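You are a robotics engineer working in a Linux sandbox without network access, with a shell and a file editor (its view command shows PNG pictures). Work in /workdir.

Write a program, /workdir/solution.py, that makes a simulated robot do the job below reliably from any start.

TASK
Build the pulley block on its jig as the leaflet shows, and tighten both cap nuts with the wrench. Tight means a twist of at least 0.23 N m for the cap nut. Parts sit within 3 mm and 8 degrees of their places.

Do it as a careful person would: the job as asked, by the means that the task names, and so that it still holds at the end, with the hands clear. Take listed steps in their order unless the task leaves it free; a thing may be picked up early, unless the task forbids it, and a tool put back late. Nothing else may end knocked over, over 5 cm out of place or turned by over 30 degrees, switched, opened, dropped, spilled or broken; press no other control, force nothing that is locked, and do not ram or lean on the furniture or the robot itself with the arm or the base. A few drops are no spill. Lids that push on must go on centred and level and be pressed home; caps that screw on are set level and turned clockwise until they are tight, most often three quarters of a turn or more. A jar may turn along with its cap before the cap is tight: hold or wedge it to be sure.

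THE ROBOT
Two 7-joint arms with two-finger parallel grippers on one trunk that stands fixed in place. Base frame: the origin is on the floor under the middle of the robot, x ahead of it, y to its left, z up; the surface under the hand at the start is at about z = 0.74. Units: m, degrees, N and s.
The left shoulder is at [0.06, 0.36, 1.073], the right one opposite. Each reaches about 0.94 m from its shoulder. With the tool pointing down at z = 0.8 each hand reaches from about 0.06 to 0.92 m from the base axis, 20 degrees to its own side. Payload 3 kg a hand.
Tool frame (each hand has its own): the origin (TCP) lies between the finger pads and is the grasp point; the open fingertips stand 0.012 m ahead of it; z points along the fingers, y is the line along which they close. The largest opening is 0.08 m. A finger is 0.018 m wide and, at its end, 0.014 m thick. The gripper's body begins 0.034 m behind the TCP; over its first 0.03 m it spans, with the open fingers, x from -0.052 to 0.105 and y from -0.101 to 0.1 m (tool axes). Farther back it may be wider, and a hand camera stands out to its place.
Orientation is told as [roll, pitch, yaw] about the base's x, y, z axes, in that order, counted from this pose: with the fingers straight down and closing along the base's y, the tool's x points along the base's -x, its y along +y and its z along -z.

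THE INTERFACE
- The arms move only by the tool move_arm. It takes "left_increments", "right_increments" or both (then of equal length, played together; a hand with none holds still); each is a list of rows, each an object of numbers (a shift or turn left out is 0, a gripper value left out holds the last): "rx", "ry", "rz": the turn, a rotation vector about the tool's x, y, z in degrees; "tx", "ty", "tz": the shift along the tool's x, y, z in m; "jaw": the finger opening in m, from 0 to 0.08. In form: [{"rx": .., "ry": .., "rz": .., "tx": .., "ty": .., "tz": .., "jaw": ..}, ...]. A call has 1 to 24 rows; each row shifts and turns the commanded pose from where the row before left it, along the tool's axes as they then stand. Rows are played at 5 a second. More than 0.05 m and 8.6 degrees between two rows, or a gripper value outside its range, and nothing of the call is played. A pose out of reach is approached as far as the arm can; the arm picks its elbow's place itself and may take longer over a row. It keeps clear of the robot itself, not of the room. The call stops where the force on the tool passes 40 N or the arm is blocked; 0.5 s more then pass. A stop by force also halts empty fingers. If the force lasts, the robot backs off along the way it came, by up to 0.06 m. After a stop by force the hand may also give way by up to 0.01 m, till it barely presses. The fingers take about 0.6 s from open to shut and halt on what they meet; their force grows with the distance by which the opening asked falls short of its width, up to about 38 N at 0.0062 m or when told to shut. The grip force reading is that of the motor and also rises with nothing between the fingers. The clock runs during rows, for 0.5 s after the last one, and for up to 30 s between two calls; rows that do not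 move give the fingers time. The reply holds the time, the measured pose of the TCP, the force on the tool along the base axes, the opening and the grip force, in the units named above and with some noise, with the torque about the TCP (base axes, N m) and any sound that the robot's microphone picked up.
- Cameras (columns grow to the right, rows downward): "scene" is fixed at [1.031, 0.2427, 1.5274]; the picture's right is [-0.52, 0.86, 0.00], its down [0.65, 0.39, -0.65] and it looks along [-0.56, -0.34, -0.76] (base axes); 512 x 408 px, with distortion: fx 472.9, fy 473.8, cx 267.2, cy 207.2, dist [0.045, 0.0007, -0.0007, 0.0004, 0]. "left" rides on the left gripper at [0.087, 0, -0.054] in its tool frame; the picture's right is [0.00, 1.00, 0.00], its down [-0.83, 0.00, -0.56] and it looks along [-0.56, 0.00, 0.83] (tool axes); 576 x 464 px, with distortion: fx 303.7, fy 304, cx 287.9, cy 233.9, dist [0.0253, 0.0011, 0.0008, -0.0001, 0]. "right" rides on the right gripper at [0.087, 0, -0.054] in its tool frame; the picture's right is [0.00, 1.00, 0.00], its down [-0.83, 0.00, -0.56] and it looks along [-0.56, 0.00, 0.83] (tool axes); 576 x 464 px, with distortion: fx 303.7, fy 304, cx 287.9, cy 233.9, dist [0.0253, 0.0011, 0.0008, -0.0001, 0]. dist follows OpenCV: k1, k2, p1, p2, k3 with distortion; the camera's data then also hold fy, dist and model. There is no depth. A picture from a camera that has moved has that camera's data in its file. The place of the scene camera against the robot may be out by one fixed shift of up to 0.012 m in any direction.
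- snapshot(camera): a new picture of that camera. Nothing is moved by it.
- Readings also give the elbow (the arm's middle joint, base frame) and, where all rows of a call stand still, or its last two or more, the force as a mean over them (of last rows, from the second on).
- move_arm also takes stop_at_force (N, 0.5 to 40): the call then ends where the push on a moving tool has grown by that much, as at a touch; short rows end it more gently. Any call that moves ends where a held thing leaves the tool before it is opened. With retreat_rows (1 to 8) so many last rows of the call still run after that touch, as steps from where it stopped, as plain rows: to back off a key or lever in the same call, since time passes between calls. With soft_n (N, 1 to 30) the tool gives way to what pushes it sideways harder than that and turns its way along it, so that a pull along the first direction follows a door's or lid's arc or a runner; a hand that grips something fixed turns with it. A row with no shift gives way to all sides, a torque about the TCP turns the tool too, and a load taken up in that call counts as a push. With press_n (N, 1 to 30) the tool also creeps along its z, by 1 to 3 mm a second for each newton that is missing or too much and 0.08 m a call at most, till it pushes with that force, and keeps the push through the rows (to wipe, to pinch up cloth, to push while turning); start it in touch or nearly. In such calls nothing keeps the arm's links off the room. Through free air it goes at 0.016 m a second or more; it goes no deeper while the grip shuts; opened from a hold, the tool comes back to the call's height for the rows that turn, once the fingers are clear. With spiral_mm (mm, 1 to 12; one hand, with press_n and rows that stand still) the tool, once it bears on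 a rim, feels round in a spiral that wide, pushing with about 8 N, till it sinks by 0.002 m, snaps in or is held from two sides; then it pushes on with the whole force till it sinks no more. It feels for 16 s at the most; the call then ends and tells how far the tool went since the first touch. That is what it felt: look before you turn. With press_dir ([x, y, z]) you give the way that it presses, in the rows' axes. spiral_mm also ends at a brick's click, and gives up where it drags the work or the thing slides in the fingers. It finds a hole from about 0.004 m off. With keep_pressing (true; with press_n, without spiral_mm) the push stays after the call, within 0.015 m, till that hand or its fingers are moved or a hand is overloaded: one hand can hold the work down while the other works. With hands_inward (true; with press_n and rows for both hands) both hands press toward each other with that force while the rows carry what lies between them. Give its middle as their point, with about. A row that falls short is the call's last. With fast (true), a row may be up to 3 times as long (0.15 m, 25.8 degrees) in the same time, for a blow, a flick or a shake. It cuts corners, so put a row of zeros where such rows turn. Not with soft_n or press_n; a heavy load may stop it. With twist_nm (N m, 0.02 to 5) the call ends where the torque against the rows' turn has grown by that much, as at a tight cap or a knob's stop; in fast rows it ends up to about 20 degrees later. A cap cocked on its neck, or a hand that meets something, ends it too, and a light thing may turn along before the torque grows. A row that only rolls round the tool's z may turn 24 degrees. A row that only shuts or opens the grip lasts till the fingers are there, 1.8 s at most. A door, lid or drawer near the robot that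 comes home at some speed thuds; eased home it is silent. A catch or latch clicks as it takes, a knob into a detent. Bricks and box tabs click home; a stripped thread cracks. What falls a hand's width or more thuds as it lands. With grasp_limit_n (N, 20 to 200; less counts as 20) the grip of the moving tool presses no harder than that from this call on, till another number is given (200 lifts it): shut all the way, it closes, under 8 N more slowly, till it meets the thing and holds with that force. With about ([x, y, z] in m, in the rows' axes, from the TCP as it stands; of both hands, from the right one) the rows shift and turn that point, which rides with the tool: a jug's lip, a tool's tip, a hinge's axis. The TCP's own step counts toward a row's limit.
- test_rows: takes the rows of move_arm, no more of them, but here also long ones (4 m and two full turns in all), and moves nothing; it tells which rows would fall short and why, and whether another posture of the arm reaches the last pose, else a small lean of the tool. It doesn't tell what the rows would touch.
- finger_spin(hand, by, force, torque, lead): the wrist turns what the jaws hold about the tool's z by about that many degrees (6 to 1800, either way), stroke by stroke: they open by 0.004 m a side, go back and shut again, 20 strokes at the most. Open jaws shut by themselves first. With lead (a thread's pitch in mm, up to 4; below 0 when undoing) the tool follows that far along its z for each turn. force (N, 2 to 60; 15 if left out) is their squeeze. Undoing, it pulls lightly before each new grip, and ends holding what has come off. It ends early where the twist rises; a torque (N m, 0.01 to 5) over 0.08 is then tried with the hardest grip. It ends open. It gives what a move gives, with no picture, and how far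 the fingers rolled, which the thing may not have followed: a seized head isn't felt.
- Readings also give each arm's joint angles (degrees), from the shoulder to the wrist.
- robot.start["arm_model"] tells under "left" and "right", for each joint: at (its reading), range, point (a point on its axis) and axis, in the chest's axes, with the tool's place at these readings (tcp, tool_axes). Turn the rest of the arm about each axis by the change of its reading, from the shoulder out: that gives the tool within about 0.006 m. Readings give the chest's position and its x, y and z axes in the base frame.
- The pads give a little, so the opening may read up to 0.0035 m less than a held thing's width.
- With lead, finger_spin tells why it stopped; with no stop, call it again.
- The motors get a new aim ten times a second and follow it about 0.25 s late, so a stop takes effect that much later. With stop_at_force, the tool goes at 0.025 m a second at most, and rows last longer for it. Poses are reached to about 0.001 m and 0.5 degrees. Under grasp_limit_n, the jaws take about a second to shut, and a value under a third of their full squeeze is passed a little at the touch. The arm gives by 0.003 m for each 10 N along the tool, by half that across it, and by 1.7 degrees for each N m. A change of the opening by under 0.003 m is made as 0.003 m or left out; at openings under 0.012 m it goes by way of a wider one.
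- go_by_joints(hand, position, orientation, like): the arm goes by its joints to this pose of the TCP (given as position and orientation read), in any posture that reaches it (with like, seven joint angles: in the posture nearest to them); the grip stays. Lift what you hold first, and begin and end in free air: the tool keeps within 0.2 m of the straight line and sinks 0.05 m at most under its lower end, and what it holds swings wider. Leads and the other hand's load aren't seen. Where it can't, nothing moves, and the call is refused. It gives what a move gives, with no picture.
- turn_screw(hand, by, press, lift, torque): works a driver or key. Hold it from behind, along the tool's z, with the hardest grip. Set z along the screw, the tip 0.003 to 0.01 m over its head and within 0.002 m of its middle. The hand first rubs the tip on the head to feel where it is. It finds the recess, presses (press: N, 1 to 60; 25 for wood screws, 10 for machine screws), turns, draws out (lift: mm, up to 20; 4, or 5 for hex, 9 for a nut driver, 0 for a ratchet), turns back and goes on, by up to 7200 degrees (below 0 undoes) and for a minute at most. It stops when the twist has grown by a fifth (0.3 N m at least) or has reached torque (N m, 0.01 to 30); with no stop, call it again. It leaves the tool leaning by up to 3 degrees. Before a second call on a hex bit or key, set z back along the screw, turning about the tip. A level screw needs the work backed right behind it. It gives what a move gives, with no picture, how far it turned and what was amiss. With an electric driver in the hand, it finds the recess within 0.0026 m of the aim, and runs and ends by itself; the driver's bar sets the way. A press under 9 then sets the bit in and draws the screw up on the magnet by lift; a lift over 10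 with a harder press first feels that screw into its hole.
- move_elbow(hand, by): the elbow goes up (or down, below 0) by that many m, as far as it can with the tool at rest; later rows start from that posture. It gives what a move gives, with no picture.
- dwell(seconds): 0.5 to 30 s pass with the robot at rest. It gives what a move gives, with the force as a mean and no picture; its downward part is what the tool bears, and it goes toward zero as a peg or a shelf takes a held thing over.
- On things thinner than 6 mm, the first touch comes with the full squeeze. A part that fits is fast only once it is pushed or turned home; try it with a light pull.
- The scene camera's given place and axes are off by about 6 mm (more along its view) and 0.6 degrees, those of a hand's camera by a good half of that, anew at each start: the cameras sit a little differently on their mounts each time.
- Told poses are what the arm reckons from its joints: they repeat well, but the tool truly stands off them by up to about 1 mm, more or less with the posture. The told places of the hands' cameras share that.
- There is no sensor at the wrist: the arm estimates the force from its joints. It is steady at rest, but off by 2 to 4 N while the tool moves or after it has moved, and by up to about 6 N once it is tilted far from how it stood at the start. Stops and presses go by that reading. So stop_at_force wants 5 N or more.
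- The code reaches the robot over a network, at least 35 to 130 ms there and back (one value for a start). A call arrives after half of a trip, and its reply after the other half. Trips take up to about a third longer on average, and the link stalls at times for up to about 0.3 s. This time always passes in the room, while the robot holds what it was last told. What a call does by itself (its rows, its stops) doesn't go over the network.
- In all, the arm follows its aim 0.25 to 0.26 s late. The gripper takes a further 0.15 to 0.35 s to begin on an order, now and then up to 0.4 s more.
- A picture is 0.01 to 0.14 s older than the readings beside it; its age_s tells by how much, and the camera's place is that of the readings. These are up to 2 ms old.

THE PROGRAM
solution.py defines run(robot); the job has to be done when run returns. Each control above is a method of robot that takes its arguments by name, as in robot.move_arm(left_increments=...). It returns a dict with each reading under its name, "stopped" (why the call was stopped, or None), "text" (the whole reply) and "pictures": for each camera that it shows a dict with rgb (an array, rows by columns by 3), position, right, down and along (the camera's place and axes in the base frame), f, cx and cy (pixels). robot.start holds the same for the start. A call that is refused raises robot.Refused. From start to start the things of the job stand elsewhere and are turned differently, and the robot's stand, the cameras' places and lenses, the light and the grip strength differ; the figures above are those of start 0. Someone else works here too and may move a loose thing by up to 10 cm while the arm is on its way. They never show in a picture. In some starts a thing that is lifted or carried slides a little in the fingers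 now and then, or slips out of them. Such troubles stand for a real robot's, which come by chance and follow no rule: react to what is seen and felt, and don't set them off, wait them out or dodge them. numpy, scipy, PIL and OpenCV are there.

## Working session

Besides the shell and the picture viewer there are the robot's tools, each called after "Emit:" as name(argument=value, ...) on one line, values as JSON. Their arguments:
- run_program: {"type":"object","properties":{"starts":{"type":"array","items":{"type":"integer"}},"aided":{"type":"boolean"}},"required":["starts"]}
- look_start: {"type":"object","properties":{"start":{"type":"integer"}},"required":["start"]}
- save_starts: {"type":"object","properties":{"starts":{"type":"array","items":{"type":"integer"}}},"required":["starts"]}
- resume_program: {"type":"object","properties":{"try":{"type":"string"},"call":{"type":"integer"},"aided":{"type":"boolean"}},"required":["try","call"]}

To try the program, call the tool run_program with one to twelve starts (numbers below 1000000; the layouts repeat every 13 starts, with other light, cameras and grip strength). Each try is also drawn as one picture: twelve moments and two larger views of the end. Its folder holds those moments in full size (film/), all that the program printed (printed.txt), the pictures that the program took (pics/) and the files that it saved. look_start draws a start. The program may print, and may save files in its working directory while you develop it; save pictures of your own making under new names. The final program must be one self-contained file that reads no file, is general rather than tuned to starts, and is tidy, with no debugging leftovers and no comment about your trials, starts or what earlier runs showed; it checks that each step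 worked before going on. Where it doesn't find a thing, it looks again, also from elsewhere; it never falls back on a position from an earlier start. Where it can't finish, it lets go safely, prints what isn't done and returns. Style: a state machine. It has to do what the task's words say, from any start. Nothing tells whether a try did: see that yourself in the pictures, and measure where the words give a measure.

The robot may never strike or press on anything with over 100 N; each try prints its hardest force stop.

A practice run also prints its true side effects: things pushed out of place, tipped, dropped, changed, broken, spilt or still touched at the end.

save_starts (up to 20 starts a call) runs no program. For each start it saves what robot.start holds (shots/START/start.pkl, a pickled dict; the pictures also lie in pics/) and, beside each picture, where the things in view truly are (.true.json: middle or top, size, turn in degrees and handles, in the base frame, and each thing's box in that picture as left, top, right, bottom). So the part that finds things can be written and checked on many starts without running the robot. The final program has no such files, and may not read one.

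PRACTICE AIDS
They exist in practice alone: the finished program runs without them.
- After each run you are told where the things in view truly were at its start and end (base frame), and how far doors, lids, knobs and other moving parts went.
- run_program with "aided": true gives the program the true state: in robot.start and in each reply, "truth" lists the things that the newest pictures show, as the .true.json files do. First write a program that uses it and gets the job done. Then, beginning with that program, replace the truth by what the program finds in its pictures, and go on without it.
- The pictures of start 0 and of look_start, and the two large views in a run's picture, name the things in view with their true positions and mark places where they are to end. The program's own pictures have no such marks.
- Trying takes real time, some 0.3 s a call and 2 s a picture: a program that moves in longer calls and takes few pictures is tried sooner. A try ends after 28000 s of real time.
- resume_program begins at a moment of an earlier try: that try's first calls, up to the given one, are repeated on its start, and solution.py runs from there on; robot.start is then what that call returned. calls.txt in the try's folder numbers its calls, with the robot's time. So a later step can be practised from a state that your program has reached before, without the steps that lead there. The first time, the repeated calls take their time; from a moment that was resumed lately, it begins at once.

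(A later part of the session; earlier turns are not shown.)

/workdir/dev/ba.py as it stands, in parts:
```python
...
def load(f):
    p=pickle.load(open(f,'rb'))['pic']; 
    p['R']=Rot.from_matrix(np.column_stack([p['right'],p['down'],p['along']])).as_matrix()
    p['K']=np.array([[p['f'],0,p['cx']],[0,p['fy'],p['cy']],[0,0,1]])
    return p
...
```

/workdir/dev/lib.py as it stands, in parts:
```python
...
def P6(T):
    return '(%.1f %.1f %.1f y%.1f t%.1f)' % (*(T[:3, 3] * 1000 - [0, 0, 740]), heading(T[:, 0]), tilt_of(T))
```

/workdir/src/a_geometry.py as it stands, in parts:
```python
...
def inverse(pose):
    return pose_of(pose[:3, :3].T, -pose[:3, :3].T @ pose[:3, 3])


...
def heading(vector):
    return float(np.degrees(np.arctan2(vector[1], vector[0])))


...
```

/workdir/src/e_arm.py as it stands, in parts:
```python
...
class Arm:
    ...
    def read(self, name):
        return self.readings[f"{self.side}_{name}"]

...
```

View /workdir/start0/pics/000_scene.png

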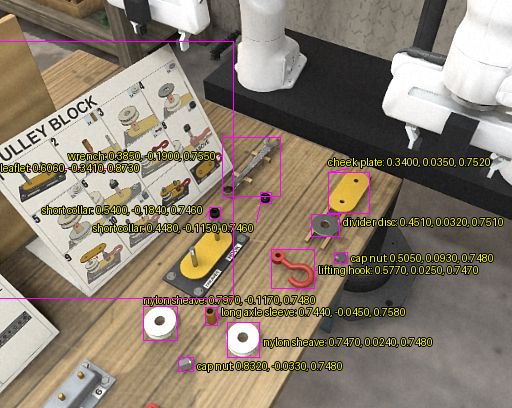

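```bash
cd /workdir; cat dev/mk.sh; cat dev/e5.py dev/e6.py dev/e8.py dev/e9.py | head -120; ls /tmp/bench*.pkl; ls runs; cat runs/014*/printed.txt | cut -c1-1500 | head -30
```

```text
#!/bin/bash
cd /workdir; cat src/a_geometry.py dev/base2.py dev/$1.py > solution.py
def run(robot):
    b=Bot(robot); h='right'; Z=0.74; H=0.88
    b.move('left',TP(0.3,0.45,1.1)); b.move(h,TP(0.55,-0.12,1.08))
    S=(0.6754,-0.1301); K=(0.6034,-0.1303)
    def pick(tag,x,y,z,yaw,w):
        b.move(h,TP(x,y,H,yaw),jaw=min(0.08,w+0.02)); b.move(h,TP(x,y,z,yaw),step=0.03); b.jaw(h,0.0); b.note(h,tag+' grip'); b.move(h,TP(x,y,H,yaw))
    def put(tag,xy,ztop,zend,yaw,w):
        b.move(h,TP(*xy,H,yaw)); b.move(h,TP(*xy,ztop+0.004,yaw),still=3); b.snap(h); b.note(h,tag+' over')
        b.move(h,TP(*xy,zend,yaw),step=0.004,stop_at_force=7,still=0); b.note(h,tag+' down')
        if b.pose(h)[2,3]>zend+0.004:
            b.call('move_arm',**{h+'_increments':[{}]*3},press_n=8,spiral_mm=3); b.note(h,tag+' spiral'); b.cmd[h]=b.pose(h)
            b.move(h,shift(z=zend-b.cmd[h][2,3])@b.cmd[h],step=0.004,stop_at_force=7,still=0); b.note(h,tag+' down2')
        b.jaw(h,min(0.08,w+0.012)); b.move(h,TP(*xy,H,yaw)); b.snap(h)
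    pick('sleeve',0.7436,-0.0458,Z+0.032,0,0.018); put('sleeve',S,Z+0.0794+0.032,Z+0.024+0.032,0,0.018)
    pick('sheave',0.7469,0.0239,Z+0.019,0,0.057); put('sheave',S,Z+0.0794+0.019,Z+0.048,0,0.057)
    pick('disc',0.450,0.0327,Z+0.0145,0,0.057); put('disc',S,Z+0.0794+0.0045,Z+0.055,0,0.057)
    pick('sheave2',0.7972,-0.1174,Z+0.017,0,0.057); put('sheave2',S,Z+0.0794+0.017,Z+0.044+0.017,0,0.057)
    pick('collar',0.4475,-0.1147,Z+0.014,0,0.022); put('collar',K,Z+0.0794+0.014,Z+0.048,0,0.022)
    pick('hook',0.5669,-0.0121,Z+0.014,-101,0.027); put('hook',K,Z+0.0794+0.014,Z+0.036+0.014,0,0.027)
    pick('collar2',0.5396,-0.1839,Z+0.014,-90,0.022); put('collar2',K,Z+0.0794+0.014,Z+0.049+0.014,0,0.022)
    pick('plate',0.3394,0.0352,Z+0.0145,0,0.058); put('plate',(0.6394,-0.1302),Z+0.0794+0.0045,Z+0.061+0.0045,0.1,0.058)
    b.move(h,TP(0.6394,-0.1302,0.92,-90)); b.snap(h); b.snap('scene')
def run(robot):
    b=Bot(robot); h='right'; Z=0.74; H=0.90
    S=(0.6754,-0.1301); K=(0.6034,-0.1303)
    nut=shift(0.5046,0.0934,0.7485)@turn(z=46.5)@turn(x=90)@shift(z=-0.0105)
    c=apply(nut,[0,0,0.00845+0.005])
    G=TP(c[0],c[1],0.7565,-43.5,45)
    b.move(h,shift(z=0.14)@G,jaw=0.04); b.move(h,shift(z=0.02)@G); b.snap(h); b.move(h,G,step=0.004,stop_at_force=8); b.jaw(h,0.0); b.note(h,'grip'); b.snap(h)
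    held=inverse(b.pose(h))@nut; held[1,3]=0
    b.move(h,shift(z=0.14)@G); b.note(h,'lift'); b.snap(h)
    best=min((shift(*K,Z+0.0794)@turn(z=a)@inverse(held) for a in range(0,360,2)),key=lambda T:abs(wrap(heading(T[:,0]*[1,1,0,0])-110)))
    b.log(best)
    b.move(h,shift(z=0.05)@best); b.move(h,shift(z=0.004)@best,step=0.01,still=3)
    err=best[:2,3]-b.pose(h)[:2,3]; b.note(h,'over'); b.snap(h)
    b.move(h,shift(z=-0.010)@best,step=0.001,stop_at_force=6,still=0); b.note(h,'down'); b.snap(h); b.log('nut',(b.pose(h)@held)[:3,3],[t for t in b.truth if 'nut' in t['name']])
    b.jaw(h,0.032); b.call('dwell',seconds=1); b.snap(h); b.log([t for t in b.truth if 'nut' in t['name']])
    b.move(h,b.cmd[h]@shift(z=-0.05),step=0.02); b.move(h,TP(*K,0.87,-70)); b.snap(h); b.log([t for t in b.truth if 'nut' in t['name']])
def run(robot):
    b=Bot(robot); h='right'; Z=0.74; H=0.90
    S=(0.6754,-0.1301); K=(0.6037,-0.1303)
    def T(): b.snap(h); b.log([(t['name'],t['centre'],t['yaw'],t['tilt']) for t in b.truth if 'nut' in t['name'] or 'wrench' in t['name']])
    def exact(P,**kw):
        b.move(h,P,still=3,**kw)
        for i in range(2):
            e=P[:3,3]-b.pose(h)[:3,3]
            if np.linalg.norm(e)<0.0003: break
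            b.move(h,shift(*e)@b.cmd[h],still=3)
    W=shift(.4774,-.1896,.7549)@turn(z=179.8)@turn(y=1.2)
    G=W@shift(0.116,0,0)@DOWN@shift(z=-0.002)
    b.log(G)
    b.move(h,TP(*K,0.92,0),jaw=0.028); b.move(h,TP(0.5,-0.1,0.92,90)); b.move(h,shift(0,0.03,0.15)@G); b.move(h,shift(z=0.02)@G,step=0.02); b.move(h,G,step=0.003,stop_at_force=8); b.note(h,'at'); T()
    b.jaw(h,0); b.note(h,'grip'); T()
    held=inverse(b.pose(h))@W
    b.move(h,shift(0,0.02,0.13)@G,step=0.02); b.note(h,'lift'); T()
    W2=shift(0.50,-0.06,0.7462)@turn(z=180)@turn(y=0.5)
    b.move(h,shift(z=0.02)@W2@inverse(held)); b.move(h,W2@inverse(held),step=0.002,stop_at_force=6); b.note(h,'stage'); b.jaw(h,0.028); T()
    G=W2@shift(0.072,0,0)@DOWN@shift(z=-0.0075)
    b.move(h,shift(z=0.02)@G,step=0.02); b.move(h,G,step=0.003,stop_at_force=8); b.jaw(h,0); b.note(h,'grip'); T()
    held=inverse(b.pose(h))@W2; held[1,3]=0
    b.move(h,shift(0,0.0,0.13)@G,step=0.02); b.note(h,'lift'); T()
    for hd in (111,141):
        P=shift(*K,0.8125)@turn(z=hd)@inverse(held)
        b.move(h,shift(z=0.06)@P); exact(shift(z=0.021)@P,step=0.01); b.note(h,'over'); T()
        b.move(h,shift(z=-0.021)@b.cmd[h],step=0.002,stop_at_force=6); b.note(h,'down'); T(); b.log((b.pose(h)@held)[:3,3])
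        b.move(h,shift(z=0.04)@b.cmd[h],step=0.005); b.note(h,'up')
def run(robot):
    b=Bot(robot); h='right'
    K=np.array([0.6039,-0.1302,0.8125])
    def rep(tag):
        l=b.call('dwell',seconds=1.0); P=b.pose(h); F=np.array(l[h+'_wrist_force']); T=np.array(l[h+'_ft_torque'])
        b.snap(h)
        b.log(tag,'yaw',l[h+'_orientation'][2],'F',F,'Tz',T[2],'about nut %.3f'%(T[2]+np.cross(P[:3,3]-K,F)[2]),'w',l[h+'_width'],[(t['yaw'],t['tilt']) for t in b.truth if ('nut' in t['name'] and t['centre'][2]>0.8) or 'wrench' in t['name']])
    rep('start')
    for i in range(24):
        P=shift(*K)@turn(z=-3)@shift(*-K)@b.cmd[h]
        l=b.move(h,P,ang=1.0,still=0); b.log([x for x in l['text'].split('\n') if not x.startswith(('left','right','chest','time_s','stops so'))])
        rep(i)
/tmp/bench0.pkl
/tmp/bench1.pkl
/tmp/bench10.pkl
/tmp/bench11.pkl
/tmp/bench12.pkl
/tmp/bench2.pkl
/tmp/bench3.pkl
/tmp/bench4.pkl
/tmp/bench5.pkl
/tmp/bench6.pkl
/tmp/bench7.pkl
/tmp/bench8.pkl
/tmp/bench9.pkl
002_start0
003_start0
004_start0
005_start0
005_start13
005_start26
006_start0
007_start0
008_start0
009_start0
010_start0
011_start0
012_start0
012_start4
013_start1
013_start10
013_start11
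013_start12
013_start2
013_start3
013_start5
013_start6
013_start7
013_start8
013_start9
014_start11
{'stopped': None, 'text': "time_s: 84.3\nleft_position: [0.689, 0.0654, 0.9196]\nleft_orientation: [19.3, 18.7, 137.1]\nleft_wrist_force: [-16.7, 31.7, -0.9]\nleft_ft_torque: [-1.77, -1.07, -1.48]\nleft_width: 0.0802\nleft_grasp_force: 0.0\nleft_joint angles: [70.8, 58.5, -69.2, 95.4, 84.9, 77.4, 113.4]\nleft_elbow: [0.2262, 0.1158, 1.2131]\nright_position: [0.7257, -0.0365, 0.9147]\nright_orientation: [4.0, -7.1, 43.2]\nright_wrist_force: [19.7, -30.7, -0.8]\nright_ft_torque: [1.8, 1.41, 0.54]\nright_width: 0.0802\nright_grasp_force: 0.0\nright_joint angles: [-12.6, 55.5, 52.9, 81.2, -41.8, 58.9, 1.5]\nright_elbow: [0.3562, -0.3589, 1.211]\nright hand out of reach, approached as far as the arm can: row 2 (row 2: the arm would meet the other arm; short by 0.008 m and 2.0 degrees)\nright joints allow a turn about the tool's z of: [0.0, -220.0]\nchest position: [-0.0, -0.0001, 1.0729]\nchest axes: [[1.0, 0.0, 0.0], [0.0, 1.0, 0.0], [0.0, 0.0, 1.0]]", 'time_s': 84.3, 'left_position': [0.689, 0.0654, 0.9196], 'left_orientation': [19.3, 18.7, 137.1], 'left_wrist_force': [-16.7, 31.7, -0.9], 'left_ft_torque': [-1.77, -1.07, -1.48], 'left_width': 0.0802, 'left_grasp_force': 0.0, 'left_joint angles': [70.8, 58.5, -69.2, 95.4, 84.9, 77.4, 113.4], 'left_elbow': [0.2262, 0.1158, 1.2131], 'right_position': [0.7257, -0.0365, 0.9147], 'right_orientation': [4.0, -7.1, 43.2], 'right_wrist_force': [19.7, -30.7, -0.8], 'right_ft_torque': [1.8, 1.41, 0.54], 'right_width': 0.0802, 'right_grasp_f
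```

```bash
cd /workdir; python - <<'E'
exec(open('dev/lib.py').read())
for s in range(13):
    b=pickle.load(open('/tmp/bench%d.pkl'%s,'rb')); r=inverse(b['jig'])@b['leaflet']
    d=[(n,round(min(np.hypot(p[0,3]-.06,p[1,3]-y) for y in (.36,-.36)),2)) for n,p in b['parts']]
    print(s,P6(b['jig']),'leaflet dist %.3f yaw %.0f'%(-(inverse(r))[1,3],heading(r[:,0])),[x for x in d if x[1]>.76])
E
cat runs/008_start0/calls.txt | tail -12 | cut -c1-200; grep -h -i -E "spin|rolled|stroke" runs/008_start0/log.txt runs/008_start0/printed.txt 2>/dev/null | cut -c1-400 | head
```

```text
0 (640.2 -130.3 0.0 y-180.0 t0.0) leaflet dist 0.116 yaw -5 [('sheave', np.float64(0.77)), ('sheave', np.float64(0.78)), ('cap nut', np.float64(0.84))]
1 (640.2 -130.3 0.0 y-179.9 t0.0) leaflet dist 0.136 yaw 2 [('sheave', np.float64(0.77)), ('sleeve', np.float64(0.87))]
2 (639.9 -30.5 0.0 y179.9 t0.0) leaflet dist 0.128 yaw 6 [('sheave', np.float64(0.85)), ('sleeve', np.float64(0.85)), ('collar', np.float64(0.8))]
3 (590.0 18.3 0.0 y179.8 t0.0) leaflet dist 0.109 yaw 6 [('sheave', np.float64(0.79)), ('cap nut', np.float64(0.87))]
4 (780.2 -109.9 0.0 y-90.0 t0.0) leaflet dist 0.116 yaw 1 [('wrench', np.float64(0.79))]
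5 (639.7 -129.2 0.0 y-180.0 t0.0) leaflet dist 0.132 yaw 5 [('collar', np.float64(0.82))]
6 (590.6 19.2 0.0 y-180.0 t0.0) leaflet dist 0.107 yaw 3 [('sheave', np.float64(0.79))]
7 (640.0 -79.8 0.0 y179.9 t0.0) leaflet dist 0.099 yaw 5 [('sheave', np.float64(0.79)), ('sleeve', np.float64(0.87))]
8 (639.3 -129.3 0.0 y180.0 t0.0) leaflet dist 0.110 yaw -2 [('sheave', np.float64(0.84)), ('collar', np.float64(0.81)), ('cap nut', np.float64(0.79))]
9 (640.4 -130.3 0.0 y180.0 t0.0) leaflet dist 0.135 yaw 2 [('sheave', np.float64(0.8)), ('collar', np.float64(0.82))]
10 (740.7 19.3 0.0 y-179.9 t0.0) leaflet dist 0.109 yaw 11 [('collar', np.float64(0.8)), ('cap nut', np.float64(0.87)), ('cap nut', np.float64(0.8))]
11 (780.7 -111.0 0.0 y-89.9 t0.0) leaflet dist 0.114 yaw 4 [('wrench', np.float64(0.79)), ('cap nut', np.float64(0.8))]
12 (589.9 20.1 0.0 y-180.0 t0.0) leaflet dist 0.132 yaw -1 [('collar', np.float64(0.85))]
115 269.0 s finger_spin
116 269.1 s snapshot
117 312.8 s finger_spin
118 312.9 s snapshot
119 346.4 s finger_spin
120 346.5 s snapshot
121 406.8 s finger_spin
122 406.9 s snapshot
123 433.4 s finger_spin
124 433.5 s snapshot
125 445.1 s finger_spin
126 445.2 s snapshot
spin t 209.8 [0.6042, -0.1308, 0.8268] [-0.4, -0.1, -77.8] F [-0.4, 0.2, 1.4] T [-0.01, -0.07, -0.06] w 0.0278 0.1  ['stops so far: 1, the hardest at 40 N', 'fingers rolled: 400.0', 'strokes: 3']
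spin t 269.0 [0.6041, -0.1303, 0.8253] [0.1, 0.4, 61.5] F [-0.3, -0.4, 1.5] T [0.11, -0.02, -0.12] w 0.0278 0.2  ['stops so far: 1, the hardest at 40 N', 'fingers rolled: 400.0', 'strokes: 8']
spin t 312.8 [0.604, -0.1301, 0.8244] [-0.2, 0.8, 22.5] F [-0.2, 0.1, 1.0] T [0.09, -0.09, -0.05] w 0.0278 0.1  ['stops so far: 1, the hardest at 40 N', 'fingers rolled: 400.0', 'strokes: 6']
spin t 346.4 [0.6043, -0.1302, 0.8236] [-0.7, 0.5, -18.1] F [0.0, -0.9, 0.8] T [0.03, -0.14, -0.11] w 0.0278 0.0  ['stops so far: 1, the hardest at 40 N', 'fingers rolled: 400.0', 'strokes: 4']
spin t 406.8 [0.6045, -0.1307, 0.8226] [0.4, 0.6, 122.6] F [0.2, -0.9, 0.4] T [0.14, -0.13, 0.03] w 0.0278 0.0  ['stops so far: 1, the hardest at 40 N', 'fingers rolled: 400.0', 'strokes: 8']
spin t 433.4 [0.6049, -0.1304, 0.8221] [-0.5, 0.1, -8.7] F [-1.1, -0.7, 0.9] T [0.08, -0.23, -0.01] w 0.0278 0.1 STOP the twist at the wrist rose to the torque asked for ['stops so far: 1, the hardest at 40 N', 'fingers rolled: 123.0', 'strokes: 5', 'stopped: the twist at the wrist rose to the torque asked for']
spin t 445.1 [0.6049, -0.1305, 0.8221] [-0.4, 0.0, -9.8] F [-0.6, 0.3, 0.5] T [0.03, -0.16, -0.03] w 0.0267 0.0 STOP the twist at the wrist rose to the torque asked for ['stops so far: 1, the hardest at 40 N', 'fingers rolled: 1.0', 'strokes: 2', 'stopped: the twist at the wrist rose to the torque asked for']
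```

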